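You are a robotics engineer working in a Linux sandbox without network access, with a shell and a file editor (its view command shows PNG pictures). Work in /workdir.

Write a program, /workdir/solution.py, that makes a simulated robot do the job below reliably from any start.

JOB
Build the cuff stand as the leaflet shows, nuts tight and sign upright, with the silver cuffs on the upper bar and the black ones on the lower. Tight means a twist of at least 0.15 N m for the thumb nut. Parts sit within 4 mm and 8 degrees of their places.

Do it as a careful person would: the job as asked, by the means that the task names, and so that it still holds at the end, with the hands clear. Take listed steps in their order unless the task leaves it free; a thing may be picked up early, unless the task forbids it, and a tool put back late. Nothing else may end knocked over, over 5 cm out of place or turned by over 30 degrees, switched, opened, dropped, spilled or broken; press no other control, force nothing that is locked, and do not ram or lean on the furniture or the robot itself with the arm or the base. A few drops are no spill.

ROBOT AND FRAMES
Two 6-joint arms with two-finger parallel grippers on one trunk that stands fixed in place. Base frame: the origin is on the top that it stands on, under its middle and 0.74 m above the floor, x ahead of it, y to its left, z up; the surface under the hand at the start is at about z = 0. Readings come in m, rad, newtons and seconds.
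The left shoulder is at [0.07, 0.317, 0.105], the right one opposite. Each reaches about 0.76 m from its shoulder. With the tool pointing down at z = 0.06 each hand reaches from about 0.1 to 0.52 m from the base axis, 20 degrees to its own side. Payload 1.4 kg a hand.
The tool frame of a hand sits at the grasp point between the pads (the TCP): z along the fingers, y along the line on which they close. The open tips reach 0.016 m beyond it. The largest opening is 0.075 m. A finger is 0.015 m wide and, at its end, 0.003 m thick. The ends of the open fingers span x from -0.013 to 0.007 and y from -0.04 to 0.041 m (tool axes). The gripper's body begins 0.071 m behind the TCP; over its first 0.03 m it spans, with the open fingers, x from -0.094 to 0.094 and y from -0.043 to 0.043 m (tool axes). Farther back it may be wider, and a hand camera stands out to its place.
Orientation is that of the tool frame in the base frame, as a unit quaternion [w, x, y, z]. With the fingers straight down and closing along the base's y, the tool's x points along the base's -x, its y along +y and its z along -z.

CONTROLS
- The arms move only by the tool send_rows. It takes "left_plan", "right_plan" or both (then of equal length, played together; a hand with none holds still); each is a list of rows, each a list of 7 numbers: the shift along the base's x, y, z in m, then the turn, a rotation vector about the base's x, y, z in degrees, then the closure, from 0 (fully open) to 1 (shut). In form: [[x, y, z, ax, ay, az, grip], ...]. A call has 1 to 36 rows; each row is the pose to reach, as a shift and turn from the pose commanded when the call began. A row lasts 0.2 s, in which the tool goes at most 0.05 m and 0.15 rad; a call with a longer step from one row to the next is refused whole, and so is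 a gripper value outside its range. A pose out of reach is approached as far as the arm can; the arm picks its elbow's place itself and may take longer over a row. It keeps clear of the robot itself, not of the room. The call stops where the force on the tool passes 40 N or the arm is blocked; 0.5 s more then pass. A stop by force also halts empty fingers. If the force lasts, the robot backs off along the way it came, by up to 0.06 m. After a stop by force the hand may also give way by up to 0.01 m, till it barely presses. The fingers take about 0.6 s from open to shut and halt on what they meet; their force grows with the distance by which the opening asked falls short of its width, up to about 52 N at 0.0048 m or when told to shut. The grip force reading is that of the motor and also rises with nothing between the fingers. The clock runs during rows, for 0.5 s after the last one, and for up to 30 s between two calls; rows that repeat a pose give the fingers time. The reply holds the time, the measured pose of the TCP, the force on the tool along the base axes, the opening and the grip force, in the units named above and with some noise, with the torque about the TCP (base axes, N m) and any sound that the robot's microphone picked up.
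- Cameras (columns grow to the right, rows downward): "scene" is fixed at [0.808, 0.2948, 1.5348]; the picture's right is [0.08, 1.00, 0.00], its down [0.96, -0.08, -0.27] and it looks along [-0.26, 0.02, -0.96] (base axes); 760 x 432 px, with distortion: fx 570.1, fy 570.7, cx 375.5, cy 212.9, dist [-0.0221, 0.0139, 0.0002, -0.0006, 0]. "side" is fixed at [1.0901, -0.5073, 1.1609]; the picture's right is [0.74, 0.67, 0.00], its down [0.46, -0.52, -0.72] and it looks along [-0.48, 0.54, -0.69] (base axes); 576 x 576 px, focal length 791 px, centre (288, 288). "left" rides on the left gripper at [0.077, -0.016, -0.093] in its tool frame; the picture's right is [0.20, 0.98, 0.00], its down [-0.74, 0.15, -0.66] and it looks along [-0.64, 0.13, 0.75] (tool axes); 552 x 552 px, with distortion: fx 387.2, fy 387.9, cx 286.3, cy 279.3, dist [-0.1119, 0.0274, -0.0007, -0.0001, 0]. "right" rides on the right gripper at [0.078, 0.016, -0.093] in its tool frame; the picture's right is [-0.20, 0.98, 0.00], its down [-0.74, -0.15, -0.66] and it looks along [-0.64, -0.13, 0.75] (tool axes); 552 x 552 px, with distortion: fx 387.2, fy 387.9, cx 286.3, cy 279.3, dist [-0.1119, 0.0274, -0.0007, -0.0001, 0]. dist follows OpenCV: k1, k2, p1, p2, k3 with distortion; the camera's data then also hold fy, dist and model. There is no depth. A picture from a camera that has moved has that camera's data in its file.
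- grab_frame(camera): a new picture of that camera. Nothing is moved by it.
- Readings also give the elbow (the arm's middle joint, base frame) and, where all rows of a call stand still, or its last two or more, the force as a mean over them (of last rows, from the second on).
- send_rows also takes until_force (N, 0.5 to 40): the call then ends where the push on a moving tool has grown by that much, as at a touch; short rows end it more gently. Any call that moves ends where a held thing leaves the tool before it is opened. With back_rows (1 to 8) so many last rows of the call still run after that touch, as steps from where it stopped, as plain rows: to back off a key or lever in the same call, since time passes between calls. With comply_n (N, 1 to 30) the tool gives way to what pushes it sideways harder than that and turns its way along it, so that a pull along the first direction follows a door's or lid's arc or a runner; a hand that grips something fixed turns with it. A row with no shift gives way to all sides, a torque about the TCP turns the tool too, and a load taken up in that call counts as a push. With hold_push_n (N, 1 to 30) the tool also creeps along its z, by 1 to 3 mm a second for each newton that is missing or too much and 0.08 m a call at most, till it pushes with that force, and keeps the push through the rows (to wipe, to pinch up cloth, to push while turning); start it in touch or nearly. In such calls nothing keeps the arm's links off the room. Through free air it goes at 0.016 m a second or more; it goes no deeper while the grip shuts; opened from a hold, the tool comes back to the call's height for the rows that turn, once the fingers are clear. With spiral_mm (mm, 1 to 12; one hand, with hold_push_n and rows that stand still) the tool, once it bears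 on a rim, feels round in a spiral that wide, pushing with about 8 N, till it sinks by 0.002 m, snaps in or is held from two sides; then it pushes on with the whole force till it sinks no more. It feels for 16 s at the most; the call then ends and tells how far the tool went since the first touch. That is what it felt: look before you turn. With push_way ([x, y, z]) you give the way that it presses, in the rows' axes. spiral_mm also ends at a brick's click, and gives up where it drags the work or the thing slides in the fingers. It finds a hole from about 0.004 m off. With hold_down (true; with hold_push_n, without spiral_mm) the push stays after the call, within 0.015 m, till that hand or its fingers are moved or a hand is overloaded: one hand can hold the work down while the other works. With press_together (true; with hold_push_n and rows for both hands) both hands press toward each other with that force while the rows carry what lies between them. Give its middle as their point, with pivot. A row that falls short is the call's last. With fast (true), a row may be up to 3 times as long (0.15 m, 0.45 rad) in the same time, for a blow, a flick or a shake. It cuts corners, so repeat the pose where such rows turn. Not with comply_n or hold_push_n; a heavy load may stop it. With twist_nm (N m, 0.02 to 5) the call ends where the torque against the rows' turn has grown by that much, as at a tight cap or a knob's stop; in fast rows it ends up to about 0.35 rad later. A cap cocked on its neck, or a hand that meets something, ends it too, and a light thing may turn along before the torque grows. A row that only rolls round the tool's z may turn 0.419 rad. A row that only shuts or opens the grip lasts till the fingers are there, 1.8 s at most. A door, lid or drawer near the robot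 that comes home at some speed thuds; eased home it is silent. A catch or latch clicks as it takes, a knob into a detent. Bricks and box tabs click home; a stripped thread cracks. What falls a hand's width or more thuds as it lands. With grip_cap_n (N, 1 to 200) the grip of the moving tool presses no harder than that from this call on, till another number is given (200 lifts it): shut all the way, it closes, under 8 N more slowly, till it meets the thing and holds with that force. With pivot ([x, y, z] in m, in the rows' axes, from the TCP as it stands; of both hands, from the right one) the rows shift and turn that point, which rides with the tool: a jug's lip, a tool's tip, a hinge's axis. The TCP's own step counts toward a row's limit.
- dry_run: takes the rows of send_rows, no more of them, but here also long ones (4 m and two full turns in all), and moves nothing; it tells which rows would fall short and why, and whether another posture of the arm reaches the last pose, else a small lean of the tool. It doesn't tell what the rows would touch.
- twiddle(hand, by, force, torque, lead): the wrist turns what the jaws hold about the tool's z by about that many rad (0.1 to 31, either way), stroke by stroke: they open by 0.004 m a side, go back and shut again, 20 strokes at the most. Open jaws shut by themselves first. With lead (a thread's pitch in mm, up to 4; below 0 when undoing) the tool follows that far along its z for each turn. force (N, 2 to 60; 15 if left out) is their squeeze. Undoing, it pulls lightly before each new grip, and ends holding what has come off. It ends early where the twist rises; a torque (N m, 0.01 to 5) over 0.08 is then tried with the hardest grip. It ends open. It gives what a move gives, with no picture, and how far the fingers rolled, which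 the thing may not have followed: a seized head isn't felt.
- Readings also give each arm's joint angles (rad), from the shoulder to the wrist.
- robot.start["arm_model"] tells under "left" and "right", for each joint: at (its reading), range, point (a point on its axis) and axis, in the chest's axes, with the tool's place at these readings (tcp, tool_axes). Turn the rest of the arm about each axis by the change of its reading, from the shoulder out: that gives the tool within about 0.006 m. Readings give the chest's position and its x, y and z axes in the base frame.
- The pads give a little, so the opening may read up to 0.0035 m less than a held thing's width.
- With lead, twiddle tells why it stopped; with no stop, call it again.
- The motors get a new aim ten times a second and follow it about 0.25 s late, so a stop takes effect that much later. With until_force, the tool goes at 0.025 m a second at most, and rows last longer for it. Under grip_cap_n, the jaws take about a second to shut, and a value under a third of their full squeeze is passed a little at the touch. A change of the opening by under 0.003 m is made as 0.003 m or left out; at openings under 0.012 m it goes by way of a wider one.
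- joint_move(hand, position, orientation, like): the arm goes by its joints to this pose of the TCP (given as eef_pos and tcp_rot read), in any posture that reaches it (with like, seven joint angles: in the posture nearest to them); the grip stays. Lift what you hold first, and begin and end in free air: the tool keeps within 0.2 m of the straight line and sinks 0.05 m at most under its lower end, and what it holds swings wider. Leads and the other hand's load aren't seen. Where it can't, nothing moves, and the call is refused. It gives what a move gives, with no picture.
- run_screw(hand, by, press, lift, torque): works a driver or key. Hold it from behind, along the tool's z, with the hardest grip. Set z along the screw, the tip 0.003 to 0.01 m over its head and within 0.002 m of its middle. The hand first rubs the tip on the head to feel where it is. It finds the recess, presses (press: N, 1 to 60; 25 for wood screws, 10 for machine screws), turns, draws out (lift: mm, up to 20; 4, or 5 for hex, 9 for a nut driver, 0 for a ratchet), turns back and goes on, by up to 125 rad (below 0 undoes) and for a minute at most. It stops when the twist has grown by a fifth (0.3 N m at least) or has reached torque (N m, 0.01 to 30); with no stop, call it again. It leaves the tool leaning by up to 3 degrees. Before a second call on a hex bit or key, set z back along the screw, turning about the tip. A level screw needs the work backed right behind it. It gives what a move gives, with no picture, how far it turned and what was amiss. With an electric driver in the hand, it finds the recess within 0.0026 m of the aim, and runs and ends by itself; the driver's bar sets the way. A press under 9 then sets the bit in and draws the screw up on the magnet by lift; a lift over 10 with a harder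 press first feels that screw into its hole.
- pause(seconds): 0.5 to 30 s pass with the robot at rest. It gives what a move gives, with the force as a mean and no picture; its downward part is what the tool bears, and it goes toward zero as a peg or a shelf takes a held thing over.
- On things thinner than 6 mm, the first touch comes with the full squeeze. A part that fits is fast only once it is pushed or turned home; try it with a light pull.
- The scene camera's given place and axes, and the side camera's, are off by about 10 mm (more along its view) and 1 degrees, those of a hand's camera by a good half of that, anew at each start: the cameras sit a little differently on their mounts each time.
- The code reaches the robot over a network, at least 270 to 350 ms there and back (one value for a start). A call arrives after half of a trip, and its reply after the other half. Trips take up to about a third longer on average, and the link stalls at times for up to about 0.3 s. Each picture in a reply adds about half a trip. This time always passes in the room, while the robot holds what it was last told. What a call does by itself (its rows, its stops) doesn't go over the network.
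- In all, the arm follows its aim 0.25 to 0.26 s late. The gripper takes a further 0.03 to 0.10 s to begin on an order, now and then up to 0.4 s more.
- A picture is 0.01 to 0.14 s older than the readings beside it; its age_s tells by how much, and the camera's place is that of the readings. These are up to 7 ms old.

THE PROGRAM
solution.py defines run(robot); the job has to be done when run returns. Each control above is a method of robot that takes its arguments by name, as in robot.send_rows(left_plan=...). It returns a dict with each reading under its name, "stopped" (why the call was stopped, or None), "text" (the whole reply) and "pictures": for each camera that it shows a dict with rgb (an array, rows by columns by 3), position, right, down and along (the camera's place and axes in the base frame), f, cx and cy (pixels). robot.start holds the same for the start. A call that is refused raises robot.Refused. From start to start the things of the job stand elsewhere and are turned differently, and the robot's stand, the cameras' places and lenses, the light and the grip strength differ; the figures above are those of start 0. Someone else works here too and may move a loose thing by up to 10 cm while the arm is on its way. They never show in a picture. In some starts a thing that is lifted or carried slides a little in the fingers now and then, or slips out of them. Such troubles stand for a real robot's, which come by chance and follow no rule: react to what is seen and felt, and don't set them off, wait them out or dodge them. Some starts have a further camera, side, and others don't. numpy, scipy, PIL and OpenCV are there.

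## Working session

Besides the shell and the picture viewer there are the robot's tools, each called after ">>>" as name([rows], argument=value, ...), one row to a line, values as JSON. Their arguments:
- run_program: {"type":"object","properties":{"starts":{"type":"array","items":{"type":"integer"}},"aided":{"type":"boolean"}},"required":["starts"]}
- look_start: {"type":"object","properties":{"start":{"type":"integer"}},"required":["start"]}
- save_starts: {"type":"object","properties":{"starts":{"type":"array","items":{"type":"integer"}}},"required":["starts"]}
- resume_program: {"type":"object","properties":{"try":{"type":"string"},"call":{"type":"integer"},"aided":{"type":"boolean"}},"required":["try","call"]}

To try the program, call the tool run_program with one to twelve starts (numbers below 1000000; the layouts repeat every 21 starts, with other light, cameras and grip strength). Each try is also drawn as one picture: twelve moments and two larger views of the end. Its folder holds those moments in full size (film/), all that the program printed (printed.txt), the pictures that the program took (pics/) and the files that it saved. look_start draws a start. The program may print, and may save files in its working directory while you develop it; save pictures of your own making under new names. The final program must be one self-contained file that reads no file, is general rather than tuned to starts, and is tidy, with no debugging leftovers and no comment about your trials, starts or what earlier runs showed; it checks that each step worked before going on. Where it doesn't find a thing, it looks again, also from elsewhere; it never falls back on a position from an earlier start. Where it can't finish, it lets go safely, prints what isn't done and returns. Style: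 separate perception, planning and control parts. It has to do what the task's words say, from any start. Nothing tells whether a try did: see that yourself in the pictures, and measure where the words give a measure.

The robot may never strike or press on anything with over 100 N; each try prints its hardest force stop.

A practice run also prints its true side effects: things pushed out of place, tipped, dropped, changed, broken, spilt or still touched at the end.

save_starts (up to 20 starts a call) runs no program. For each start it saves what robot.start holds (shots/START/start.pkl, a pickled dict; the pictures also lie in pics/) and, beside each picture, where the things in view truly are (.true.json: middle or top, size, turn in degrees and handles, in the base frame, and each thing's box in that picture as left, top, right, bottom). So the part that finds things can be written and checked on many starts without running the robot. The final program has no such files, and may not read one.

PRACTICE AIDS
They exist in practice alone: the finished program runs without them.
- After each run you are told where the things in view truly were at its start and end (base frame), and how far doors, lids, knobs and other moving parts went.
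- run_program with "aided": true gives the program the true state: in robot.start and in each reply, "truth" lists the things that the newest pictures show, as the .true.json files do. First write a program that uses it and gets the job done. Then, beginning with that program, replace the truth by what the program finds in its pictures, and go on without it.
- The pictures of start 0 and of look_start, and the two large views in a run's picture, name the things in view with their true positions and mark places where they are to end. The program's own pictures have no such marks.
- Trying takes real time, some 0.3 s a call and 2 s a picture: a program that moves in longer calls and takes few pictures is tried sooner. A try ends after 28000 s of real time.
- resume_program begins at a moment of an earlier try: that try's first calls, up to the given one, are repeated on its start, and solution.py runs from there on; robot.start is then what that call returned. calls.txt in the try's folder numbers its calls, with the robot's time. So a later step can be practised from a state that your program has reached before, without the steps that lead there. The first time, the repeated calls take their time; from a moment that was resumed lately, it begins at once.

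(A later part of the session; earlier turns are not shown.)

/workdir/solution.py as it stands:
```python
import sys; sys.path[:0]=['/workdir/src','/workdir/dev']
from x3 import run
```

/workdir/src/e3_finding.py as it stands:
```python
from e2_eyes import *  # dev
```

```bash
cd /workdir; cat src/f_planning.py
```

```text
from e3_finding import *  # dev


# ----------------------------------------------------------------------------------------------
# Planning: what is in the way, how to hold a part, where to look from, and how to get there
# ----------------------------------------------------------------------------------------------

Grasp = namedtuple('Grasp', 'T width opening cost')
Plan = namedtuple('Plan', 'cost grasp way')
NO_PLAN = Plan(np.inf, None, None)
JOINT_REACH = np.array([0.45, 0.45, 0.35, 0.25, 0.2, 0.13])
BACK_OFF, LIFT, LET_GO, STROKE_STEP = 0.045, 0.035, 0.009, 6 * DEG
HOLE_OPENING, HOLE_GRIP = 0.069, (TALL_Y - SHORT_Y - HOLE) * MM


class Room:
    """The things that the arm has to keep clear of."""

    def __init__(self, belief, placed):
        self.belief, self.arm, self.stand, self.placed = belief, belief.arm, belief.stand, placed
        self.solids = [(solid, inverse(T), carry(T, solid.corners).min(0), carry(T, solid.corners).max(0))
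                       for shape, T in placed for solid in shape.solids]

    def gaps(self, centres, radii, horizon=0.04):
        """For each set of balls, its least distance from anything, the table included."""
        low, high = (centres - radii[:, None]).min(1) - horizon, (centres + radii[:, None]).max(1) + horizon
        gaps = np.minimum(low[:, 2] + horizon, horizon)
        for solid, back, least, most in self.solids:
            near = ((low < most) & (high > least)).all(1)
            if near.any():
                gaps[near] = np.minimum(gaps[near], (solid.distance(carry(back, centres[near])) - radii).min(1))
        return gaps

    def side_gaps(self, kind, poses):
        """For a part lying at each pose, its least distance from the things around it."""
        raised = Room(self.belief, [(shape, shift(z=1) @ T) for shape, T in self.placed if shape is not BOARD.shape])
        return raised.gaps(carry(shift(z=1) @ poses, kind.balls[:, :3]), kind.balls[:, 3])

    def clearances(self, postures, openings, held=None):
        """How far the fingers, and how far all the rest, are from touching anything."""
        tools = self.stand @ self.arm.forward(postures)
        links, thick = self.arm.link_balls(postures)
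        links = carry(self.stand, links)
        riders = PALM_BALLS if held is None else np.vstack([PALM_BALLS, held])
        centres = carry(tools, riders[:, :3])
        outer = slice(len(PALM_BALLS) - 3, None)
        own = np.linalg.norm(centres[:, outer, None] - links[:, None, :14], axis=-1) - riders[outer, 3:] - thick[:14]
        rest = np.min([self.gaps(centres, riders[:, 3]), self.gaps(links[:, 3:], thick[3:]), own.min((1, 2)) + 0.01], 0)
        return self.gaps(carry(tools, opened_fingers(openings)), FINGER_BALLS[:, 3]), rest

    def postures(self, tools):
        return self.arm.backward(inverse(self.stand) @ tools)

    def joint_strain(self, moves):
        """For each row of tool poses, a cost of coming near the joints' ends."""
        room = self.arm.room(self.postures(moves)).min(-1)
        return np.where(room > 2 * DEG, 2 * np.exp(-np.abs(room) / (5 * DEG)), np.inf)

    def space_strain(self, moves, openings):
        """For each row of tool poses, a cost of coming near things."""
        count, length = moves.shape[:2]
        gaps = self.clearances(self.postures(moves).reshape(-1, 6), np.repeat(openings, length))
        fingers, rest = (gap.reshape(count, length).min(1) for gap in gaps)
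        strain = 2 * np.exp(-np.abs(fingers) / (2 * MM)) + 4 * np.exp(-np.abs(rest) / (6 * MM))
        return np.where((fingers > 0.7 * MM) & (rest > 4 * MM), strain, np.inf)

    def hides(self, point, eyes):
        """For each eye, whether something stands between it and the point."""
        line = point + (eyes - point)[:, None] * np.linspace(0.25, 0.9, 14)[:, None]
        return self.gaps(line, np.zeros(14)) < 0.006


def cheapest(floors, extra, enough=12, batch=60):
    """Costs floors + extra(indices), worked out only for the likeliest candidates; else infinite."""
    costs = np.full(len(floors), np.inf)
    order = np.argsort(floors)[:min(np.isfinite(floors).sum(), 4000)]
    for first in range(0, len(order), batch):
        chosen = order[first:first + batch]
        if (costs <= floors[chosen[0]] + (first > 500) * 10).sum() >= enough:
            break
        costs[chosen] = floors[chosen] + extra(chosen)
    return costs


def taking(tools):
    """The poses on the way to each grasp and up from it."""
    return np.stack([tools @ shift(z=-BACK_OFF), tools @ shift(z=-BACK_OFF / 2), tools @ shift(z=-0.01), tools,
                     shift(z=LIFT) @ tools], axis=-3)


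def leaving(way, grasps):
    """The poses that bring a part along its way with each grasp, and the hand back from its end."""
    tools = np.array(way) @ grasps[..., None, :, :]
    return np.concatenate([tools, tools[..., -1:, :, :] @ shifts(z=[-12, -35])], axis=-3)


class Planner:
    def __init__(self, belief):
        self.belief, self.arm = belief, belief.arm
        self.fixtures = []
        self.random = np.random.default_rng(1)
        self.pools = {}

    def keep_out(self, board, other_hand):
        """The leaflet's corner behind the board, the trunk, the arm's own foot and the other arm."""
        corners = carry(board, BOARD.shape.corners)
        rear, middle = corners[:, 0].min(), corners[:, 1].mean()
        self.fixtures = [
            (Shape([box((-200, 0), 600, (0, 300))], spacing=500), shift(rear - 0.01, middle + 0.34) @ turn(Y, -27 * DEG)),
            (Shape([prism(12, [(0, 100), (90, 100)]), prism(12, [(0, 50), (900, 50)])], spacing=500), pose()),
            (Shape([box((-40, 45), 204, (0, 8)), prism(12, [(0, 100), (60, 100)])], spacing=500), pose(self.arm.foot)),
            (Shape([box((-110, 400), 150, (-300, 130))], spacing=500), other_hand)]

    def margin(self):
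        """The clearance to keep on the way, which is wider as long as the arm's errors are unknown."""
        return 0.018 + 1.5 * self.belief.spot_doubt(self.belief.hand, self.belief['base'])

    def room(self, *leave_out):
        belief = self.belief
        placed = [(body.kind.shape, belief.where(body)) for body in belief.things()
                  if body.parent is not belief.hand and body not in leave_out]
        return Room(belief, self.fixtures + placed)

    def pool(self, kind):
        """Many grasps of a part in which only the pads come near it."""
        if kind not in self.pools:
            tools, widths, costs = kind.grasps(self.random, 5000)
            openings = np.minimum(widths + self.random.choice([9, 14, 20], len(widths)) * MM, FULL_OPENING)
            fingers = kind.shape.distance(carry(tools, opened_fingers(widths + 4 * MM))) - FINGER_BALLS[:, 3]
            palm = (kind.shape.distance(carry(tools, PALM_BALLS[:, :3])) - PALM_BALLS[:, 3]).min(1)
            costs = costs + 4 * np.exp(-np.abs(palm) / (4 * MM)) + 2 * np.exp(-(openings - widths) / (6 * MM))
            good = (fingers.min(1) > 1 * MM) & (palm > 3 * MM)
            if kind.rests:
                ups = np.unique(np.round([(rest @ twin)[2] for rest in kind.rests for twin in kind.twins], 5), axis=0)
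                balls = np.concatenate([opened_fingers(openings), np.tile(PALM_BALLS[:, :3], (len(tools), 1, 1))], 1)
                balls, radii = carry(tools, balls), np.r_[FINGER_BALLS[:, 3], PALM_BALLS[:, 3] + 5 * MM]
                good &= np.max([(balls @ up[:3] + up[3] - radii).min(1) for up in ups], axis=0) > 1.5 * MM
            self.pools[kind] = Grasp(tools[good], widths[good], openings[good], costs[good])
        return self.pools[kind]

    def transfer(self, kind, start, ways, room):
        """The best plan to take a part at start and bring it along one of the ways."""
        pool, ways = self.pool(kind), np.array(ways)
        takes = taking(start @ pool.T)
        usable = np.flatnonzero(np.isfinite(room.joint_strain(takes)))
        usable = self.random.permutation(usable)[:20000 // len(ways)]
        leaves = np.array([leaving(way, pool.T[usable]) for way in ways])
        floors = pool.cost[usable] + room.joint_strain(takes[usable]) + room.joint_strain(leaves)

        def extra(chosen):
            way, k = np.unravel_index(chosen, floors.shape)
            strain = room.space_strain(takes[usable[k]], pool.opening[usable[k]])
            go = np.isfinite(strain)
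            if go.any():
                strain[go] += room.space_strain(leaves[way[go], k[go]], pool.width[usable[k[go]]] + LET_GO)
            return strain

        costs = cheapest(floors.ravel(), extra, 3)
        if not np.isfinite(costs).any():
            return NO_PLAN
        way, k = np.unravel_index(costs.argmin(), floors.shape)
        return Plan(costs.min(), Grasp(*(field[usable[k]] for field in pool)), ways[way])

    def best_grasps(self, kind, moves, openings, room, count=40):
        """The pool's indices that serve best for one of the stacks of moves, and their costs."""
        pool = self.pool(kind)
        floors = pool.cost + room.joint_strain(moves)
        floors = floors + self.random.random(floors.shape)
        flat, openings = moves.reshape(-1, *moves.shape[2:]), np.tile(openings, len(moves))
        costs = cheapest(floors.ravel(), lambda k: room.space_strain(flat[k], openings[k]), 2 * count)
        costs = costs.reshape(floors.shape).min(0)
        best = np.argsort(costs)[:min(count, np.isfinite(costs).sum())]
        return best, costs[best]

    def free_rests(self, kind, room, count=250):
        """Poses in which a part could lie on a free, handy place of the board."""
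        board, tries = self.belief.where(self.belief['board']), 25 * count
        spots = board @ shifts(self.random.uniform(-400, 400, tries), self.random.uniform(-150, 150, tries))
        rests = spots @ turns(Z, self.random.uniform(-np.pi, np.pi, tries)) @ kind.rests[0]
        corners = carry(inverse(board) @ rests, kind.shape.corners)
        reach = np.linalg.norm(rests[:, :2, 3] - self.arm.foot[:2], axis=1)
        rests = rests[(np.abs(corners[..., :2]) < [0.405, 0.155]).all((1, 2)) & (reach > 0.17) & (reach < 0.46)]
        return rests[room.side_gaps(kind, rests) > 0.018][:count]

    def from_rest(self, kind, indices, costs):
        """For these grasps of the pool, the twins with which they come from above at a part that lies."""
        twins = np.array(kind.twins)
        which, twin = np.nonzero((kind.rests[0] @ twins @ self.pool(kind).T[indices, None])[..., 2, 2] < -0.5)
        keep = self.random.permutation(len(which))[:120]
        return indices[which[keep]], twins[twin[keep]], costs[which[keep]]

    def regrasp(self, kind, start, ways, room):
        """A plan that lays a part down where it can be taken anew for one of the ways."""
        pool, rests = self.pool(kind), self.free_rests(kind, room)
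        ways = np.array(ways)[self.random.permutation(len(ways))[:6]]
        sides = [self.from_rest(kind, *self.best_grasps(kind, moves, openings, room, 80)) for moves, openings in (
            (taking(start @ pool.T)[None], pool.opening),
            (np.array([leaving(way, pool.T) for way in ways]), pool.width + LET_GO))]
        best = NO_PLAN
        if not (len(rests) and all(len(indices) for indices, _, _ in sides)):
            return best
        moves = [taking(rests[:, None] @ twins @ pool.T[indices]) for indices, twins, _ in sides]
        floors = [costs + room.joint_strain(move) for (_, _, costs), move in zip(sides, moves)]
        for k in np.argsort(floors[0].min(1) + floors[1].min(1))[:40]:
            first, last = (cheapest(floor[k], lambda i: room.space_strain(move[k, i], pool.opening[indices[i]]), 1, 20)
                           for (indices, _, _), move, floor in zip(sides, moves, floors))
            if first.min() + last.min() < best.cost:
                index, twin, _ = (field[first.argmin()] for field in sides[0])
                way = np.array([shift(z=LIFT) @ rests[k] @ twin, rests[k] @ twin])
                best = Plan(first.min() + last.min(), Grasp(*(field[index] for field in pool)), way)
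        return best

    def stand_strain(self, base):
        """Builds the stand in thought on a base at that pose: how hard the hardest steps would be."""
        places, costs = {'base': base}, []
        placed = self.room(*(body for body in self.belief.things() if body.kind not in (BOARD, HOLDER))).placed
        placed.append((BASE.shape, base))
        for step in LEAFLET:
            way, pool = places[step.seat] @ step.way, self.pool(step.kind)
            if step.kind not in (SIGN, NUT):
                moves = np.array([leaving(way @ twin, pool.T) for twin in step.kind.twins])
                found = self.best_grasps(step.kind, moves, pool.width + LET_GO, Room(self.belief, placed), 20)[1]
                costs.append(found[-1] if len(found) == 20 else 10)
            places[step.name] = way[-1]
            placed.append((step.kind.shape, way[-1]))
        return np.linalg.norm(costs)

    def base_move(self, count=6000):
        """A plan that brings the base to where the stand can be built with ease, slot toward the arm."""
        belief, random = self.belief, self.random
        start, board = belief.where(belief['base']), belief.where(belief['board'])
        room, foot = self.room(belief['base']), belief.foot.T[:3, 3]
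        bearing, reach = random.uniform(-55, 35, count) * DEG, random.uniform(0.23, 0.36, count)
        skew = random.choice([-1, 1], count) * random.uniform(20, 68, count) * DEG
        goals = turns(Z, bearing + skew - np.pi / 2)
        goals[:, :3, 3] = np.c_[foot[:2] + reach[:, None] * np.c_[np.cos(bearing), np.sin(bearing)],
                                np.full(count, BOARD_TOP + BASE_HEIGHT)]
        over = (np.abs(carry(inverse(board) @ goals, BASE.shape.corners)[..., :2]) - [0.42, 0.17]).max((1, 2))
        gaps = room.side_gaps(BASE, goals)
        costs = (((np.abs(skew) - 48 * DEG) / (18 * DEG)) ** 2 + ((reach - 0.3) / 0.05) ** 2 + np.maximum(over, 0) / 0.02
                 + np.linalg.norm(goals[:, :2, 3] - start[:2, 3], axis=1) / 0.15 + 3 * np.exp(-np.abs(gaps) / 0.015))
        order = [k for k in np.argsort(costs) if gaps[k] > 0.008 and over[k] < 0.04]
        plans = []
        for k in order[:400]:
            if any(apart(goals[k], plan.way[-1])[0] < 0.03 and apart(goals[k], plan.way[-1])[1] < 0.2 for plan in plans):
                continue
            plan = self.base_carry(start, goals[k], room)
            if plan.grasp:
                plans.append(plan._replace(cost=plan.cost + costs[k] + self.stand_strain(goals[k])))
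                if len(plans) == 4:
                    break
        return min(plans, key=lambda plan: plan.cost, default=NO_PLAN)

    def base_carry(self, start, goal, room):
        """The lowest way for the base, held with a fingertip in each of its holes."""
        best, shares = NO_PLAN, np.linspace(0, 1, 17)
        twist = wrap(heading(goal[:3, 0]) - heading(start[:3, 0]))
        for angle in (twist, twist - np.copysign(2 * np.pi, twist)):
            path = turns(Z, heading(start[:3, 0]) + shares * angle)
            path[:, :3, 3] = goal[:3, 3] + (1 - shares[:, None]) * (start[:3, 3] - goal[:3, 3]) * [1, 1, 0]
            for grasp in BASE.hole_grasps:
                for lift in (0.015, 0.03, 0.065, 0.08):
                    way = np.array([start, *(shift(z=lift) @ path), goal])
                    tools = np.array([shift(z=0.03) @ start, *way, shift(z=0.03) @ goal])[None] @ grasp
                    cost = room.joint_strain(tools)[0] + lift / 0.03
                    if cost < best.cost and room.gaps(carry(way[1:-1], BASE.balls[:, :3]), BASE.balls[:, 3]).min() > 0.01:
                        cost += room.space_strain(tools, [HOLE_OPENING])[0]
                        if cost < best.cost:
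                            best = Plan(cost, Grasp(grasp, HOLE_GRIP, HOLE_OPENING, 0), way)
        return best

    def nut_stroke(self, nut):
        """The widest swing of the tool about a nut's axis: its poses, from the nut's centre, clockwise."""
        room, post, best = self.room(nut), nut.parent, []
        heights = post.kind.body + BAR_WIDTH + NUT_HEIGHT / 2 + np.array([1, THREAD])
        centres = shifts(*(carry(self.belief.where(post), heights[:, None] * Z * MM) / MM).T)
        swing = turns(Z, np.arange(2 * np.pi, -2 * np.pi, -STROKE_STEP))
        for tilt in (0, 15, 25, 32, 38, 44):
            tools = swing @ shift(z=0.0035) @ turn(Y, (180 - tilt) * DEG) @ shift(x=0.0003, z=-0.01)
            moves = centres @ tools[:, None]
            good = room.joint_strain(moves) < 1
            good[good] = room.space_strain(moves[good], np.full(good.sum(), 0.036)) < 2.5
            ends = np.flatnonzero(np.diff(np.r_[0, good, 0])).reshape(-1, 2)
            for first, last in ends:
                if min(last - first, 24) > len(best) + 2:
                    spare = max(last - first - 24, 0) // 2
                    best = tools[first + spare:last - spare]
        if len(best) < 5:
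            raise Trouble('no room to turn the nut')
        return best

    def viewpoint(self, point, near, opening, distance=0.17, target=None, held=None, count=600):
        """A posture close to near in which the hand camera sees the point past the fingertips."""
        random, room = self.random, self.room()
        tools = (turns(Z, random.uniform(-np.pi, np.pi, count)) @ turns(Y, random.uniform(-70, 15, count) * DEG)
                 @ turn(Y, np.pi))
        rays = unit(np.c_[random.uniform(-0.1, 0.15, count), random.uniform(-0.42, -0.22, count), np.ones(count)])
        ranges = distance * random.uniform(0.9, 1.5, count)
        seen = carry(self.belief.camera.T, rays * ranges[:, None])
        tools[:, :3, 3] = point - np.einsum('nij,nj->ni', tools[:, :3, :3], seen)
        postures, eyes = room.postures(tools), (tools @ self.belief.camera.T)[:, :3, 3]
        floors = (room.joint_strain(tools[:, None]) + 2 * ranges / distance + 2 * (1 - unit(eyes - point)[:, 2])
                  + 5 * np.linalg.norm((np.nan_to_num(postures) - near) * JOINT_REACH, axis=1))
        others, margin = self.room(target), self.margin()

        def extra(k):
            gaps = np.minimum(*room.clearances(postures[k], np.full(len(k), opening), held))
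            return np.where(gaps > min(margin, 0.039), 3.0 * others.hides(point, eyes[k]), np.inf)

        costs = cheapest(floors, extra, 1)
        if not np.isfinite(costs).any():
            raise Trouble('no place to look from')
        return postures[costs.argmin()]

    def route(self, start, goal, opening, held=None):
        """Postures that lead from start to goal, well clear of everything where there is room."""
        room = self.room()

        def gaps(postures):
            return np.minimum(*room.clearances(postures, np.full(len(postures), opening), held))

        ends = np.array([start, goal])
        end_gaps = gaps(ends)

        def free(a, b, margin):
            postures = np.linspace(a, b, int(np.abs(b - a) @ JOINT_REACH / 0.012) + 2)
            away = np.linalg.norm((postures[:, None] - ends) * JOINT_REACH, axis=2)
            needed = np.minimum(margin, (np.minimum(end_gaps, margin) - 1 * MM + 0.15 * away).min(1))
            return (gaps(postures) >= needed).all()

        wide = min(self.margin(), 0.039)
        for margin, count in ((wide, 0), (wide, 80), (0.7 * wide, 200), (0.4 * wide, 400)):
            raised = np.array([0, -0.35, 1.35, 0.9, np.pi / 2, 0])
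            nodes = start + self.random.choice([0, 0, 0.25, 0.5, 0.75, 1, 1], (count, 1)) * (goal - start)
            nodes += self.random.random((count, 1)) * (raised - nodes) * [0, 1, 1, 1, 0.6, 0.3]
            nodes += self.random.standard_normal((count, 6)) * self.random.random((count, 1)) * 0.07 / JOINT_REACH
            nodes = nodes[self.arm.room(nodes) > 4 * DEG]
            nodes = np.vstack([ends, nodes[gaps(nodes) > margin]]) if len(nodes) else ends
            lengths = np.linalg.norm((nodes[:, None] - nodes) * JOINT_REACH, axis=2) + 0.01
            tried = set()
            while len(tried) < 250:
                _, before = dijkstra(lengths, indices=0, return_predecessors=True)
                if before[1] < 0:
                    break
                path = [1]
                while path[-1]:
                    path.append(before[path[-1]])
                for a, b in zip(path, path[1:]):
                    if (a, b) not in tried:
                        tried.add((a, b))
                        if not free(nodes[a], nodes[b], margin):
                            lengths[a, b] = lengths[b, a] = 0
                            break
                else:
                    return nodes[path[-2::-1]]
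        raise Trouble('no free way for the arm')
```

```bash
cd /workdir; cat src/g_control.py src/h_skills.py src/i_job.py
```

```text
from f_planning import *  # dev
VERBOSE = True  # dev


# ----------------------------------------------------------------------------------------------
# Control: rows for the left hand. Postures and poses are the true ones, as the belief has them
# ----------------------------------------------------------------------------------------------

def read_pose(reply, side='left'):
    return pose(reply[f'{side}_eef_pos'], Rotation.from_quat(np.roll(reply[f'{side}_tcp_rot'], -1)).as_matrix())


class Hand:
    ROW_SHIFT, ROW_TURN, MOST_ROWS = 0.045, 0.14, 36
    SOFTNESS = 1 / np.array([300, 300, 300, 13, 13, 13])

    def __init__(self, robot, belief):
        self.robot, self.belief, self.arm = robot, belief, belief.arm
        self._read(robot.start)
        self._take_measured_pose()
        self.asked_opening, self.squeeze = belief.opening, 200

    def _read(self, reply):
        self.reply = reply
        self.belief.arrive(self.arm.backward(read_pose(reply)))
        self.belief.opening = reply['left_width']

    def _take_measured_pose(self):
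        self.aim, self.target, self.trim = read_pose(self.reply), self.belief.posture, np.zeros(6)

    @property
    def T(self):
        return self.belief.where(self.belief.hand)

    @property
    def wanted(self):
        """The pose that the tool was last sent to."""
        return self.belief.stand @ self.arm.forward(self.belief.true_postures(self.target))

    @property
    def posture(self):
        return self.belief.true_postures(self.belief.posture)

    def posture_for(self, T):
        return self.arm.backward(inverse(self.belief.stand) @ T)

    def play(self, readings, opening=None, push=0.0, **stops):
        """One row for each posture, given as the joints are to read it. Tells whether a stop came."""
        if opening not in (None, self.asked_opening):
            readings, self.asked_opening = [self.target, *readings], opening
        readings, closure = np.array(readings), np.clip(1 - self.asked_opening / FULL_OPENING, 0, 1)
        load = self.belief.load - push / 9.81
        sag = self.SOFTNESS * (self.arm.weight_torques(readings, load) - self.arm.weight_torques(readings, 0))
        aims = self.arm.forward(readings + self.trim - sag)
        for first in range(0, len(aims), self.MOST_ROWS):
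            part = slice(first, first + self.MOST_ROWS)
            rows = [[*(T[:3, 3] - self.aim[:3, 3]), *rotation_vector(T[:3, :3] @ self.aim[:3, :3].T) / DEG, closure]
                    for T in aims[part]]
            reply = self.robot.send_rows(left_plan=np.array(rows).tolist(), grip_cap_n=self.squeeze, **stops)
            self._read(reply)
            if VERBOSE: print('     >', len(rows), 'rows t', reply['time'], 'trail', np.round(motion_between(self.arm.forward(readings[part][-1]), read_pose(reply))[:3] @ read_pose(reply)[:3, :3].T * 1000, 1), np.round((self.belief.posture - readings[part][-1]) / DEG, 1), 'F', reply['left_contact_force'], 'T', reply['left_torque'], 'w', reply['left_width'], reply['left_grip_force'], *[l for l in reply['text'].split('\n') if not l.startswith(('left_', 'right_', 'chest', 'time', 'left joints allow'))])  # dev
            self.aim, self.target = aims[part][-1], readings[part][-1]
            if reply['stopped'] or 'as far as the arm can' in reply['text']:
                self._take_measured_pose()
                if stops and reply['stopped']:
                    return True
                raise Trouble(f"the arm was stopped ({reply['stopped'] or 'out of reach'})")
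        return False

    def paced(self, corners, pace):
        """Rows that lead through these postures, starting and ending gently."""
        fine = np.vstack([corners[0], *(np.linspace(a, b, int(np.abs(b - a).max() / 0.01) + 2)[1:]
                                        for a, b in zip(corners, corners[1:]))])
        tools = self.arm.forward(fine)
        moved = np.linalg.norm(np.diff(tools[:, :3, 3], axis=0), axis=1)
        turned = np.linalg.norm(np.diff(tools[:, :3, :3], axis=0), axis=(1, 2)) / np.sqrt(2)
        way = np.r_[0, np.cumsum(np.maximum(moved / self.ROW_SHIFT, turned / self.ROW_TURN) / pace + 1e-9)]
        count = int(way[-1] + 2.7)
        speeds = np.minimum(np.minimum(np.arange(count), np.arange(count)[::-1]) * 0.4 + 0.4, 1)
        marks = np.cumsum(speeds) / speeds.sum() * way[-1]
        return np.stack([np.interp(marks, way, joint) for joint in fine.T], axis=1)

    def follow(self, postures, pace=0.95, opening=None):
        """Moves straight in the joints' space from posture to posture, slowing down at each."""
        corners = [self.target, *self.belief.readings_for(np.array(postures))]
        self.play(np.vstack([self.paced(pair, pace) for pair in zip(corners, corners[1:])]), opening)

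    def line(self, *poses, pace=0.3, opening=None, push=0.0, **stops):
        """Moves the tool along straight lines through the poses."""
        steps = [blend(A, B, share) for A, B in zip((self.wanted, *poses), poses) for share in np.linspace(0, 1, 7)[1:]]
        postures = self.posture_for(np.array(steps))
        if np.isnan(postures).any():
            raise Trouble('a pose is out of reach')
        return self.play(self.paced([self.target, *self.belief.readings_for(postures)], pace), opening, push, **stops)

    def learn_trim(self, share=0.6):
        """In free air: from now on, lead the soft joints by a share of what they trail."""
        self.trim = np.clip(self.trim + share * (self.target - self.belief.posture), -0.05, 0.05)

    def settle(self, T, within=0.9 * MM, tries=3):
        """Brings the tool to the pose in free air."""
        self.line(T)
        for _ in range(tries):
            distance, angle = apart(self.T, T)
            if distance < within and angle < within / 0.08:
                break
            self.learn_trim(0.7)
            self.line(T)

    def grip(self, opening, squeeze=200):
        self.squeeze = squeeze
        self.play([self.target], opening)
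from g_control import *  # dev


# ----------------------------------------------------------------------------------------------
# Control: the skills, each of which looks before it acts and checks afterwards
# ----------------------------------------------------------------------------------------------

PROBES = [(0, 0), (-1, 0), (1, 0), (0, 0.8), (0, -0.8), (-2, 0), (2, 0), (-3, 0), (3, 0)]
NUT_OPENING, TIGHT_READING = 0.035, 0.4


class Worker:
    def __init__(self, robot):
        arm = Arm(robot.start['arm_model']['left'], np.array(robot.start['chest position']))
        self.belief = Belief(arm, arm.backward(read_pose(robot.start)))
        self.eyes, self.planner = Eyes(robot, self.belief), Planner(self.belief)
        self.hand = Hand(robot, self.belief)
        self.held = None

    def held_balls(self):
        if self.held:
            return np.c_[carry(self.held.T, self.held.kind.balls[:, :3]), self.held.kind.balls[:, 3]]

    def travel(self, posture, opening=None):
        if np.isnan(posture).any():
            raise Trouble('a pose is out of reach')
        widest = max(self.belief.opening, opening or 0)
        self.hand.trim *= 0
        self.hand.follow(self.planner.route(self.hand.posture, posture, widest, self.held_balls()), opening=opening)

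    def look(self, *bodies):
        """Takes a picture; tells for each body whether it shows where it is believed to be."""
        belief, eyes = self.belief, self.eyes
        eyes.snap()
        if not self.held and belief.opening > 0.03:
            eyes.see_fingers()
        if belief['base'] not in bodies and eyes.share_in_view(belief['base']) > 0.15:
            eyes.see(belief['base'])
        return [eyes.see(body) for body in bodies]

    def look_at(self, body, distance=0.17):
        point = carry(self.belief.where(body), body.kind.shape.corners.mean(0))
        self.travel(self.planner.viewpoint(point, self.hand.posture, self.belief.opening, distance, body, self.held_balls()))
        return self.look(body)[0]

    def take(self, body, grasp):
        """Grips a part, lifts it a little, and sees how it sits in the fingers."""
        belief, hand = self.belief, self.hand
        self.travel(hand.posture_for(belief.where(body) @ grasp.T @ shift(z=-BACK_OFF)), grasp.opening)
        if not self.look(body)[0]:
            raise Trouble(f'the {body.name} is not where it was')
        hand.settle(belief.where(body) @ grasp.T @ shift(z=-0.02), 1.5 * MM, 1)
        hand.line(belief.where(body) @ grasp.T)
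        hand.grip(0, body.kind.squeeze)
        if not -0.005 < belief.opening - grasp.width < 0.002:
            raise Trouble(f'the fingers did not close on the {body.name}')
        self.hold(body, grasp)
        hand.line(shift(z=LIFT) @ hand.wanted)
        self.check_hold()

    def hold(self, body, grasp):
        """The part now rides with the hand; closing has brought it square between the pads."""
        belief = self.belief
        belief.attach(body, belief.hand)
        self.held, belief.load = body, body.kind.weight
        belief.loosen(body, self.in_fingers((0.5, 3, 0.5), (3, 0.5, 3)))
        frame = belief.between(belief.hand, body) @ grasp.T
        belief.observe(frame, pose(), np.linalg.inv(spread((50, 0.4, 50), (1, 50, 1))))

    def in_fingers(self, shifts_mm, turns_deg):
        """A spread of the held part that is given in the tool's axes."""
        A = adjoint(inverse(self.held.T))
        return A @ spread(shifts_mm, turns_deg) @ A.T

    def check_hold(self, *others):
        """Looks how the held part sits, allowing for a slide."""
        self.belief.loosen(self.held, self.in_fingers(0.1, 0.1))
        self.look(*others)
        if not self.eyes.see(self.held, self.in_fingers((4, 0.3, 4), (1, 6, 1))):
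            raise Trouble(f'the {self.held.name} does not show in the fingers')

    def tool_for(self, T):
        """The tool's pose that puts the held part at T."""
        return T @ inverse(self.held.T)

    def let_go(self, seat=None):
        """Opens the fingers a little and backs them away."""
        belief, hand, body = self.belief, self.hand, self.held
        belief.load = 0.0
        hand.grip(min(belief.opening + LET_GO + 0.002, FULL_OPENING))
        belief.attach(body, seat)
        belief.loosen(body, spread(1, 2))
        self.held = None
        hand.line(hand.wanted @ shift(z=-0.035))

    def set_down(self, way):
        self.travel(self.hand.posture_for(self.tool_for(way[0])))
        self.check_hold()
        self.hand.settle(self.tool_for(shift(z=0.005) @ way[-1]), 1.5 * MM, 1)
        self.hand.line(self.tool_for(shift(z=-0.001) @ way[-1]))
        self.let_go()

    def carry_base(self, plan):
        belief, hand, base = self.belief, self.hand, self.belief['base']
        self.travel(hand.posture_for(shift(z=0.03) @ base.T @ plan.grasp.T), plan.grasp.opening)
        for _ in range(4):
            if not self.look(base)[0]:
                raise Trouble('the base is not where it was')
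            hand.settle(shift(z=0.004) @ base.T @ plan.grasp.T)
            self.look(base)
            hand.line(shift(z=-0.008) @ base.T @ plan.grasp.T)
            sunk = -(hand.T @ inverse(plan.grasp.T) - base.T)[2, 3]
            print('sunk', sunk)  # dev
            hand.grip(0, BASE.squeeze)
            if abs(belief.opening - plan.grasp.width) < 0.003:
                break
            hand.line(shift(z=0.02) @ base.T @ plan.grasp.T, opening=plan.grasp.opening)
        else:
            raise Trouble('the fingertips did not get into the holes of the base')
        belief.attach(base, belief.hand)
        self.held, belief.load = base, BASE.weight
        hand.line(self.tool_for(plan.way[1]))
        hand.line(*map(self.tool_for, plan.way[2:-1]), pace=0.5)
        hand.line(self.tool_for(shift(z=0.001) @ plan.way[-1]))
        belief.load = 0.0
        hand.line(self.tool_for(plan.way[-1]), opening=plan.grasp.opening)
        self.held = None
        belief.place(base, plan.way[-1], spread((4, 4, 0.3), (0.2, 0.2, 3)))
        hand.line(shift(z=0.04) @ hand.wanted)
        if not self.look(base)[0]:
            raise Trouble('the base is not where it was put')

    def shortfall(self, seat, place):
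        """How far the held part is from a place on the seat, in the seat's axes."""
        return (inverse(self.belief.where(seat)) @ self.belief.where(self.held) - place)[:3, 3]

    def insert(self, seat, way):
        """Lowers the held part into or over its seat, trying places around the aim till it enters."""
        belief, hand = self.belief, self.hand
        above, near, _, home = way[:4]
        probe = min(0.006, near[2, 3] - home[2, 3] - 0.002)

        def tool(place, lower=0.0):
            return self.tool_for(belief.where(seat) @ shift(z=-lower) @ place)

        self.travel(hand.posture_for(tool(above)))
        self.check_hold(seat)
        across = unit((inverse(belief.where(seat)) @ hand.T)[:3, 1] * [1, 1, 0])
        for ahead, aside in PROBES:
            off = pose((ahead * np.cross(Z, across) + aside * across) * 2 * MM)
            hand.settle(tool(off @ near))
            self.check_hold(seat)
            print('near', ahead, aside, self.shortfall(seat, off @ near) * 1000)  # dev
            hand.line(tool(off @ near, 0.003 + probe), pace=0.1)
            short = self.shortfall(seat, shift(z=-0.003 - probe) @ near)
            print('entered', short * 1000)  # dev
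            if short[2] < probe / 2:
                hand.line(tool(off @ home, 0.003), pace=0.2)
                print('home', self.shortfall(seat, home) * 1000)  # dev
                self.check_hold(seat)
                print('home', self.shortfall(seat, home) * 1000)  # dev
                if self.shortfall(seat, home)[2] < 0.002:
                    hand.line(tool(off @ home, 0.001))
                    return
            hand.line(tool(off @ near, -0.002))
        raise Trouble(f'the {self.held.name} does not go in')

    def screw_down(self, nut, post):
        """Turns a nut down its stud, stroke by stroke, till it bears the twist."""
        belief, hand = self.belief, self.hand
        stroke, stiff = self.planner.nut_stroke(nut), False
        descent = shift(z=-PITCH * MM * (len(stroke) - 1) * STROKE_STEP / (2 * np.pi))

        def tools(first, last):
            return pose(belief.where(nut)[:3, 3]) @ stroke[np.linspace(first, last, abs(last - first) // 3 + 2, dtype=int)]

        self.travel(hand.posture_for(tools(0, 0)[0] @ shift(z=-0.03)), NUT_OPENING)
        for count in range(60):
            if stiff or count % 3 == 0:
                belief.loosen(post, spread(0.1, (0.1, 0.1, 1)))
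                belief.loosen(nut, spread(0.5, 0.3))
                print('STROKE', count, self.look(nut), nut.T[:3, 3] * 1000)  # dev
                hand.line(tools(0, 0)[0])
            if stiff and self.bears_twist(belief.where(nut)[:3, 3]):
                break
            hand.squeeze = NUT.squeeze
            stiff = hand.line(*tools(0, len(stroke) - 1), pace=0.95, opening=0, push=1, twist_nm=0.15)
            nut.T = descent @ nut.T
            now = np.argmin([apart(T, hand.T)[1] for T in stroke])
            hand.line(*tools(now, 0), pace=0.95, opening=NUT_OPENING)
        else:
            raise Trouble(f'the {nut.name} does not get tight')
        hand.line(hand.wanted @ shift(z=-0.035), opening=NUT_OPENING)

    def bears_twist(self, centre):
        """With the hardest grip, twists the nut on by small steps; tells whether it has stood firm."""
        hand = self.hand
        hand.grip(0)
        for _ in range(10):
            hand.line(pose(centre) @ turn(Z, -2 * DEG) @ pose(-centre) @ hand.wanted)
            if hand.reply['left_torque'][2] > TIGHT_READING:
                return True
        return False
from h_skills import *  # dev


# ----------------------------------------------------------------------------------------------
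# The job
# ----------------------------------------------------------------------------------------------

class Job(Worker):
    def __init__(self, robot):
        super().__init__(robot)
        self.done = []

    def survey(self):
        belief, hand = self.belief, self.hand
        T = hand.T
        hand.line(shift(max(0.3 - T[0, 3], 0), 0, 0.135 - T[2, 3]) @ T, pace=0.6)
        self.look_at(belief['base'], 0.24)
        waiting = [body for body in belief.things() if body.kind is not BOARD]
        while waiting:
            body = min(waiting, key=lambda body: apart(belief.where(body), hand.T)[0])
            self.look_at(body, 0.22)
            waiting.remove(body)
            waiting = [other for other in waiting if not (self.eyes.share_in_view(other) > 0.8 and self.eyes.see(other))]

    def place_base(self):
        plan = self.planner.base_move()
        if not plan.grasp:
            raise Trouble('no way to turn the base')
        self.carry_base(plan)

    def fetch(self, step):
        """Takes up a part for the step, in a grasp that serves it; gives the way in the seat's axes."""
        belief, planner = self.belief, self.planner
        for _ in range(4):
            seat = belief.where(belief[step.seat])
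            ways = [seat @ step.way @ twin for twin in step.kind.twins]
            loose = [body for body in belief.things() if body.kind is step.kind and body.parent is None]
            plan, body = min(((planner.transfer(step.kind, body.T, ways, planner.room(body)), body) for body in loose),
                             key=lambda pair: pair[0].cost)
            print('direct', plan.cost)  # dev
            if plan.cost > 4 and step.kind.rests:
                detour, other = min(((planner.regrasp(step.kind, body.T, ways, planner.room(body)), body) for body in loose),
                                    key=lambda pair: pair[0].cost)
                print('detour', detour.cost)  # dev
                if detour.cost + 2 < plan.cost:
                    self.take(other, detour.grasp)
                    self.set_down(detour.way)
                    self.look(other)
                    continue
            if not plan.grasp:
                raise Trouble(f'no way to take the {step.name}')
            self.take(body, plan.grasp)
            return inverse(seat) @ plan.way
        raise Trouble(f'no way to take the {step.name}')

    def fit(self, step):
        belief, seat = self.belief, self.belief[step.seat]
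        way = self.fetch(step)
        body = self.held
        self.insert(seat, way)
        if step.kind is NUT:
            self.hand.line(*(self.tool_for(belief.where(seat) @ T) for T in way[4:]), pace=0.6, push=2)
        self.let_go(seat)
        belief.place(body, step.way[-1], spread(1.5, 2), seat)
        body.name = step.name
        self.look(body)
        print('fitted', motion_between(step.way[-1], body.T) * np.repeat([1000, 57.3], 3))  # dev
```

```bash
cd /workdir; for f in drv x3 x4 ov fit p1 aid truth mont; do echo "#### $f"; cat dev/$f.py; done; cat dev/use.sh
```

```text
#### drv
"""dev only: runs the job with checkpoints and overlays"""
from aid import *
from i_job import *
import glob,traceback
class Counter:
    def __init__(s,robot,n=0): s.r=robot; s.n=n; s.start=robot.start; s.Refused=robot.Refused; s.truth=[]; s.time=robot.start.get('time',0)
    def __getattr__(s,name):
        def f(**k):
            s.n+=1; out=getattr(s.r,name)(**k); s.last=name; s.time=out.get('time',s.time)
            if out.get('truth'): s.truth=out['truth']
            return out
        return f
NAMES={v:k for k,v in KINDS.items()}
def save(job,robot,tag):
    job.hand.play([job.hand.target]); b=job.belief; h=job.hand
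    idx=lambda x:None if x is None else -1 if x is b.hand else b.bodies.index(x)
    st=dict(tag=tag,n=robot.n,time=h.reply['time'],pos=h.reply['left_eef_pos'],model=robot.start['arm_model'],errors=b.errors,P=b.P,load=b.load,
        bodies=[(x.name,NAMES.get(x.kind),x.T,idx(x.parent)) for x in b.bodies],hand=(h.aim,h.target,h.trim,h.asked_opening,h.squeeze),held=idx(job.held),done=job.done,posture=b.posture)
    pickle.dump(st,open('ck_%04d.pkl'%robot.n,'wb')); print('== CHECKPOINT',tag,'call',robot.n,'t',st['time'],flush=True)
def load(raw):
    t=raw.start['time']
    for f in sorted(glob.glob('/workdir/runs/*/ck_*.pkl'))[::-1]:
        st=pickle.load(open(f,'rb'))
        if abs(st['time']-t)<3 and np.abs(np.subtract(st['pos'],raw.start['left_eef_pos'])).max()<.004: break
    else: raise SystemExit('no checkpoint for t=%s'%t)
    print('resumed',f,st['tag'],np.subtract(st['pos'],raw.start['left_eef_pos'])*1000); robot=Counter(raw,st['n']); robot.start=dict(raw.start,arm_model=st['model']); job=Job(robot); b=job.belief; h=job.hand
    for name,k,T,p in st['bodies'][len(b.bodies):]: b.add(name,KINDS.get(k))
    get=lambda i:None if i is None else b.hand if i<0 else b.bodies[i]
    for x,(name,k,T,p) in zip(b.bodies,st['bodies']): x.name,x.T,x.parent=name,T,get(p)
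    b.errors,b.P,b.load,b.posture=st['errors'],st['P'],st['load'],st['posture']; h.aim,h.target,h.trim,h.asked_opening,h.squeeze=st['hand']; job.held=get(st['held']); job.done=st['done']
    job.planner.keep_out(b['board'].T,read_pose(raw.start,'right'))
    return robot,job
def overlays(job,robot):
    eyes=job.eyes; b=job.belief; snap=eyes.snap; see=eyes.see; cur={}
    def snap2():
        snap(); cur.update(n=robot.n,items={}); print('    PIC',robot.n)
    def see2(body,*a,**k):
        r=see(body,*a,**k); cur['items'][body]=r
        rec=[(x.name,NAMES[x.kind],b.between(b.camera,x).T,cur['items'].get(x)) for x in b.things()]
        pickle.dump(dict(things=rec,opening=b.opening,camera=b.camera.T,world=b.where(b.camera),truth=robot.truth),open('v_%03d.pkl'%cur['n'],'wb')); return r
    eyes.snap=snap2; eyes.see=see2
def begin(raw):
    if raw.start.get('time',0)>1: robot,job=load(raw)
    else:
        robot=Counter(raw); job=Job(robot); b=job.belief
        from p1 import layout
        s=int(os.getcwd().split('start')[-1])%21
        for k,T in layout(s):
            flat=T[2,2]>.999 or k in('short','tall')
            b.place(b.add(k,KINDS[k]),T,level_spread(T,(3,3,.3 if flat else 3),(.2,.2,2) if flat else 8))
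        job.planner.keep_out(b['board'].T,read_pose(raw.start,'right'))
    overlays(job,robot); return robot,job
def steps(job,robot,todo):
    for name,f in todo:
        if name in job.done: continue
        print('==== STEP',name,flush=True); f(); job.done.append(name); save(job,robot,name)
#### x3
from drv import *
def run(raw):
    robot,job=begin(raw); b=job.belief
    todo=[('survey',job.survey),('base',job.place_base)]
    for s in LEAFLET[:7]:
        todo.append((s.name,lambda s=s:job.fit(s)))
        if s.kind is NUT: todo.append((s.name+' tight',lambda s=s:job.screw_down(b[s.name],b[s.seat])))
    try: steps(job,robot,todo)
    except Trouble: traceback.print_exc(file=sys.stdout)
#### x4
from drv import *
def run(raw):
    robot,job=begin(raw); b,hand=job.belief,job.hand
    seat=b['short post']; bar=b['lower bar']; nut=[x for x in b.things() if x.kind is NUT and x.parent is seat][0]
    def tz():
        return [(t['name'][:5],t['centre'][2],t['yaw']) for t in robot.truth if t['name'] in('thumb nut','short post','stand base','velvet bar') and .2>t['centre'][2]>.02]
    top,G,a0,a1=pickle.load(open('/workdir/dev/way.pkl','rb'))
    for k in range(4):
        b.loosen(nut,spread(1,1)); b.loosen(seat,spread(.1,(.1,.1,1))); job.look(bar,nut); c=b.where(nut)[:3,3]
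        print('STROKE',k,(c*1000),(inverse(b.where(bar))@b.where(nut))[:3,3]*1000,tz())
        at=lambda a,z=0: pose(c+[0,0,z])@turn(Z,a)@G
        hand.line(*[at(a) for a in np.linspace(a1,a0,8)],pace=.95,opening=.034)
        hand.grip(0,20)
        for a in np.linspace(a0,a1,7)[1:]:
            hand.line(at(a+10*DEG,-.0005),at(a,-.0005),pace=.8,push=1)
            print('   lag',rotation_vector(hand.wanted[:3,:3]@hand.T[:3,:3].T)/DEG,tz())
        job.look(); print('   held',tz())
        hand.grip(.034)
        save(job,robot,'stroke%d'%k)
#### ov
"""python3 dev/ov.py run cols scale calls... : overlays of the belief on a run's pictures -> dev/m.png"""
from aid import *
from mont import mont
import glob
def rundir(n): return glob.glob('/workdir/runs/%03d_*'%int(n))[0]
def picture(run,n,cam='left'):
    d=rundir(run); fs=sorted(glob.glob(f'{d}/pics/*_{cam}.json')); vs=sorted(glob.glob(f'{d}/v_*.pkl'))
    ns=[int(l.split()[1]) for l in open(f'{d}/printed.txt') if l.startswith('    PIC')]; f=fs[len(fs)-len(ns)+ns.index(n)]
    j=json.load(open(f)); j['rgb']=cv2.imread(f[:-4]+'png')[:,:,::-1]; return Picture(j)
def view(run,n):
    v=pickle.load(open(f'{rundir(run)}/v_{n:03d}.pkl','rb')); hs=hand_shape(v['opening'])[0]
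    v['screens']=lambda i:[(hs,inverse(v['camera']),.0008)]+[(KINDS[k].shape,T,.0007) for j,(_,k,T,_) in enumerate(v['things']) if j!=i and k!='board']
    return v
if __name__=='__main__':
    run,cols,sc=sys.argv[1],int(sys.argv[2]),float(sys.argv[3]); ims=[]
    for n in map(int,sys.argv[4:]):
        v=view(run,n); im=draw(picture(run,n),[(KINDS[k].shape,T,v['screens'](i),{True:(0,255,0),False:(0,0,255),None:(255,200,0)}[None if r is None else bool(r)]) for i,(_,k,T,r) in enumerate(v['things']) if k!='board'],sc)
        cv2.putText(im,str(n),(4,14),0,.5,(0,255,255),1); ims.append(im)
    mont(ims,'/workdir/dev/m.png',cols)
#### fit
from ov import *
from scipy.spatial import cKDTree
def fit_dims(make,p0,views,iters=4,cov=spread(2,2)):
    p=dict(p0); keys=list(p)
    for it in range(iters):
        S=make(**p); H=np.eye(len(keys))/3.**2; g=np.zeros(len(keys)); D=[]
        for k in keys:
            for eps in (0.01,-0.01):
                S2=make(**{**p,k:p[k]+eps})
                d,i=cKDTree(np.c_[S2.points,np.abs(S2.tangents)*1e-3]).query(np.c_[S.points,np.abs(S.tangents)*1e-3])
                dd=(S2.points[i]-S.points)/eps; dd[d>1e-4]=0
                if (d>1e-4).mean()<0.02: break
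            D.append(dd)
        D=np.stack(D,2); tree=cKDTree(S.points); sh=[]
        for v in views:
            pic,T,scr,T0=v
            m=refine_edges(pic,S,T,T0,cov,scr); v[1]=m.T; sh.append(m.share)
            s=Sight(pic,S,m.T,scr)
            if len(s.points)<8: continue
            reach=4 if it<iters-2 else 2
            off,cl=pic.edges_across(s.pixels,s.normals,reach)
            G=np.einsum('ni,nij->nj',s.normals,s.gains); Dp=np.einsum('ni,nik->nk',G[:,:3],D[tree.query(s.points)[1]])
            w=cl*s.weights/(1+(off/(0.5*reach))**2)**2
            A=np.linalg.inv((G.T*w)@G+np.linalg.inv(cov)); B=(G.T*w)@Dp
            H+=(Dp.T*w)@Dp-B.T@A@B; g+=Dp.T@(w*off)-B.T@A@(G.T@(w*off))
        for k,x in zip(keys,np.linalg.solve(H,g)): p[k]+=x
        print({k:round(float(v),2) for k,v in p.items()},'share',np.round(np.mean(sh),3))
    return p
def views(run,kind,calls=None,near=.3):
    V=[]
    for f in sorted(glob.glob(rundir(run)+'/v_*.pkl')):
        n=int(f[-7:-4])
        if calls and n not in calls: continue
        v=view(run,n); pic=None
        for i,(_,k,T,r) in enumerate(v['things']):
            if k==kind and r and np.linalg.norm(T[:3,3])<near: pic=pic or picture(run,n); V.append([pic,T,v['screens'](i),T])
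    return V
def crops(V,S,sc=3,cols=3,size=560):
    ims=[]
    for pic,T,scr,_ in V:
        im=draw(pic,[(S,T,scr,(0,255,0))],sc); u=Sight(pic,S,T,scr).pixels; c=np.int32(np.clip((u.min(0)+u.max(0))/2*sc-size/2,0,552*sc-size)); ims.append(im[c[1]:c[1]+size,c[0]:c[0]+size])
    mont(ims,'/workdir/dev/m.png',cols)
#### p1
from aid import *
from truth import things,start
def layout(s):
    ts=things(s)
    for k in (s+21,):
        if k<40: ts+=[t for t in things(k) if not any(np.linalg.norm(np.subtract(t['centre'],o['centre']))<.004 and t['name']==o['name'] for o in ts)]
    L=true_poses(ts); D=dict(L)
    if 'holder' not in D and 'sign' in D: L.append(('holder',D['sign']@shift(z=-.0275)))
    if 'board' not in D and 'sign' in D: L.append(('board',shift(*(D['sign'][:2,3]-[.095,.07]),.009)@turn(Z,np.pi/2)))
    return L
def world(s):
    d=start(1); arm=Arm(d['arm_model']['left'],np.array(d['chest position']))
    b=Belief(arm,np.zeros(6)); b.errors*=0; b.P*=1e-4; pl=Planner(b)
    for k,T in layout(s): b.place(b.add(k,KINDS[k]),T,spread(1,1))
    pl.keep_out(b['board'].T,read_pose(d,'right')); return b,pl
if __name__=='__main__':
  pools={}
  for s in map(int,sys.argv[1:]):
    b,pl=world(s); pl.pools=pools; t0=time.time(); base=b['base']
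    o='now %.1f'%pl.stand_strain(base.T); p=pl.base_move()
    if not p.grasp: print(s,o,'NO BASE MOVE'); continue
    W=p.way[-1]; v=W[:3,3]-b.arm.foot
    o+=' base %.1f (%.1f) lift %.0f move %.0f r %.2f rel %.0f %.0fs|'%(p.cost,pl.stand_strain(W),(p.way[1][2,3]-W[2,3])*1000,apart(W,base.T)[0]*1000,np.linalg.norm(v[:2]),wrap(heading(W[:3,1])-heading(v))/DEG,time.time()-t0); base.T=W
    places={'base':W}; done=[]
    for step in LEAFLET:
        way=places[step.seat]@step.way; places[step.name]=way[-1]; ways=[way@t for t in step.kind.twins]
        c=[(pl.transfer(step.kind,x.T,ways,pl.room(x)).cost,i,x) for i,x in enumerate(b.things()) if x.kind is step.kind and x not in done]
        if not c: continue
        cost,_,body=min(c); o+=' %s %.1f'%(body.name,cost)
        if cost>4 and step.kind.rests: o+='/%.1f'%pl.regrasp(step.kind,body.T,ways,pl.room(body)).cost
        body.T=way[-1]; done.append(body)
        if step.kind is NUT: st=pl.nut_stroke(body); o+='[%d@%.0f]'%(6*len(st)-6,180-lean(st[0])/DEG)
    print(s,o,'%.0fs'%(time.time()-t0),flush=True)
#### aid
"""dev only: truth adapter and recorder"""
import sys,pickle,time,json,os; sys.path[:0]=['/workdir/src','/workdir/dev']
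from g_control import *
np.set_printoptions(precision=2,suppress=True,linewidth=200)
K=np.repeat([1000,57.3],3)
def draw(pic,items,sc=1):
    im=cv2.resize(pic.rgb[:,:,::-1].astype(np.uint8),None,fx=sc,fy=sc,interpolation=cv2.INTER_CUBIC)
    for sh,T,scr,col in items:
        for u in Sight(pic,sh,T,scr).pixels: cv2.circle(im,np.int32(((u+.5)*sc-.5)*16),10,col,-1,cv2.LINE_AA,4)
    return im
KINDS=dict(board=BOARD,holder=HOLDER,base=BASE,sign=SIGN,short=SHORT_POST,tall=TALL_POST,bar=BAR,nut=NUT,silver=SILVER_CUFF,black=BLACK_CUFF)
def true_poses(things):
    """list of (key, pose) from a truth list; tilts are guessed from the nearest board edge"""
    out=[]; B=[t for t in things if t['name']=='green work board']
    for t in things:
        c=np.array(t['centre']); Rz=turn(Z,t['yaw']*DEG); n=t['name']; T=pose(c)@Rz
        if n=='green work board': out.append(('board',pose([*c[:2],.009])@Rz))
        elif n=='stand base': out.append(('base',T@shift(z=.013)))
        elif n=='sign holder': out.append(('holder',T@shift(z=-.007)))
        elif n=='cream sign': out.append(('sign',T@shift(z=-.0005)))
        elif n.endswith('post'):
            L=t['size'][2]; R=turn(X,-np.pi/2) if t['tilt']>45 else pose()
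            out.append((n.split()[0],pose(c)@R@shift(z=.02-L/2)))
        elif n in('velvet bar','thumb nut','silver cuff','black polish cuff'):
            key={'velvet bar':'bar','thumb nut':'nut','silver cuff':'silver','black polish cuff':'black'}[n]
            if 3<t['tilt']<60 and B:
                off=c[:2]-B[0]['centre'][:2]; out_dir=np.sign(off[0])*X if .17-abs(off[0])<.42-abs(off[1]) else np.sign(off[1])*Y
                T=pose(c)@turn(np.cross(Z,out_dir),t['tilt']*DEG)@Rz
            if key in('silver','black'): T=T@shift(z=-.0015)
            out.append((key,T))
    return out
#### truth
import json,glob,pickle,sys
import numpy as np
def things(s):
    out=[]
    for f in sorted(glob.glob(f'/workdir/shots/{s}/pics/*.true.json')):
        for t in json.load(open(f))['things']:
            if not any(o['name']==t['name'] and o['centre']==t['centre'] for o in out): out.append(t)
    return out
def start(s): return pickle.load(open(f'/workdir/shots/{s}/start.pkl','rb'))
if __name__=='__main__':
    for s in map(int,sys.argv[1:]):
        d=start(s)
        print('==',s,d['left_eef_pos'],d['right_eef_pos'],list(d['pictures']), d['pictures']['scene']['position'])
        for t in sorted(things(s),key=lambda t:t['name']):
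            print('  ',t['name'],{k:v for k,v in t.items() if k not in('name','box')})
#### mont
import cv2,sys,glob,numpy as np,os
def mont(files,out,cols=3,scale=1.0,rot=False):
    ims=[]
    for f in files:
        im=cv2.imread(f) if isinstance(f,str) else f
        if rot: im=im[::-1,::-1].copy()
        im=cv2.resize(im,None,fx=scale,fy=scale,interpolation=cv2.INTER_CUBIC if scale>1 else cv2.INTER_AREA)
        if isinstance(f,str): cv2.putText(im,os.path.basename(f)[:-4],(4,14),0,0.5,(0,255,255),1)
        ims.append(im)
    H=max(i.shape[0] for i in ims);W=max(i.shape[1] for i in ims)
    rows=(len(ims)+cols-1)//cols
    M=np.zeros((rows*H,cols*W,3),np.uint8)
    for k,im in enumerate(ims): M[k//cols*H:k//cols*H+im.shape[0],k%cols*W:k%cols*W+im.shape[1]]=im
    cv2.imwrite(out,M)
if __name__=='__main__':
    cols=int(sys.argv[1]);sc=float(sys.argv[2]);mont(sys.argv[3:],'/workdir/dev/m.png',abs(cols),sc,cols<0)
#!/bin/bash
# make solution.py a stub that runs a dev script
echo "import sys; sys.path[:0]=['/workdir/src','/workdir/dev']
from $1 import run" > /workdir/solution.py
```

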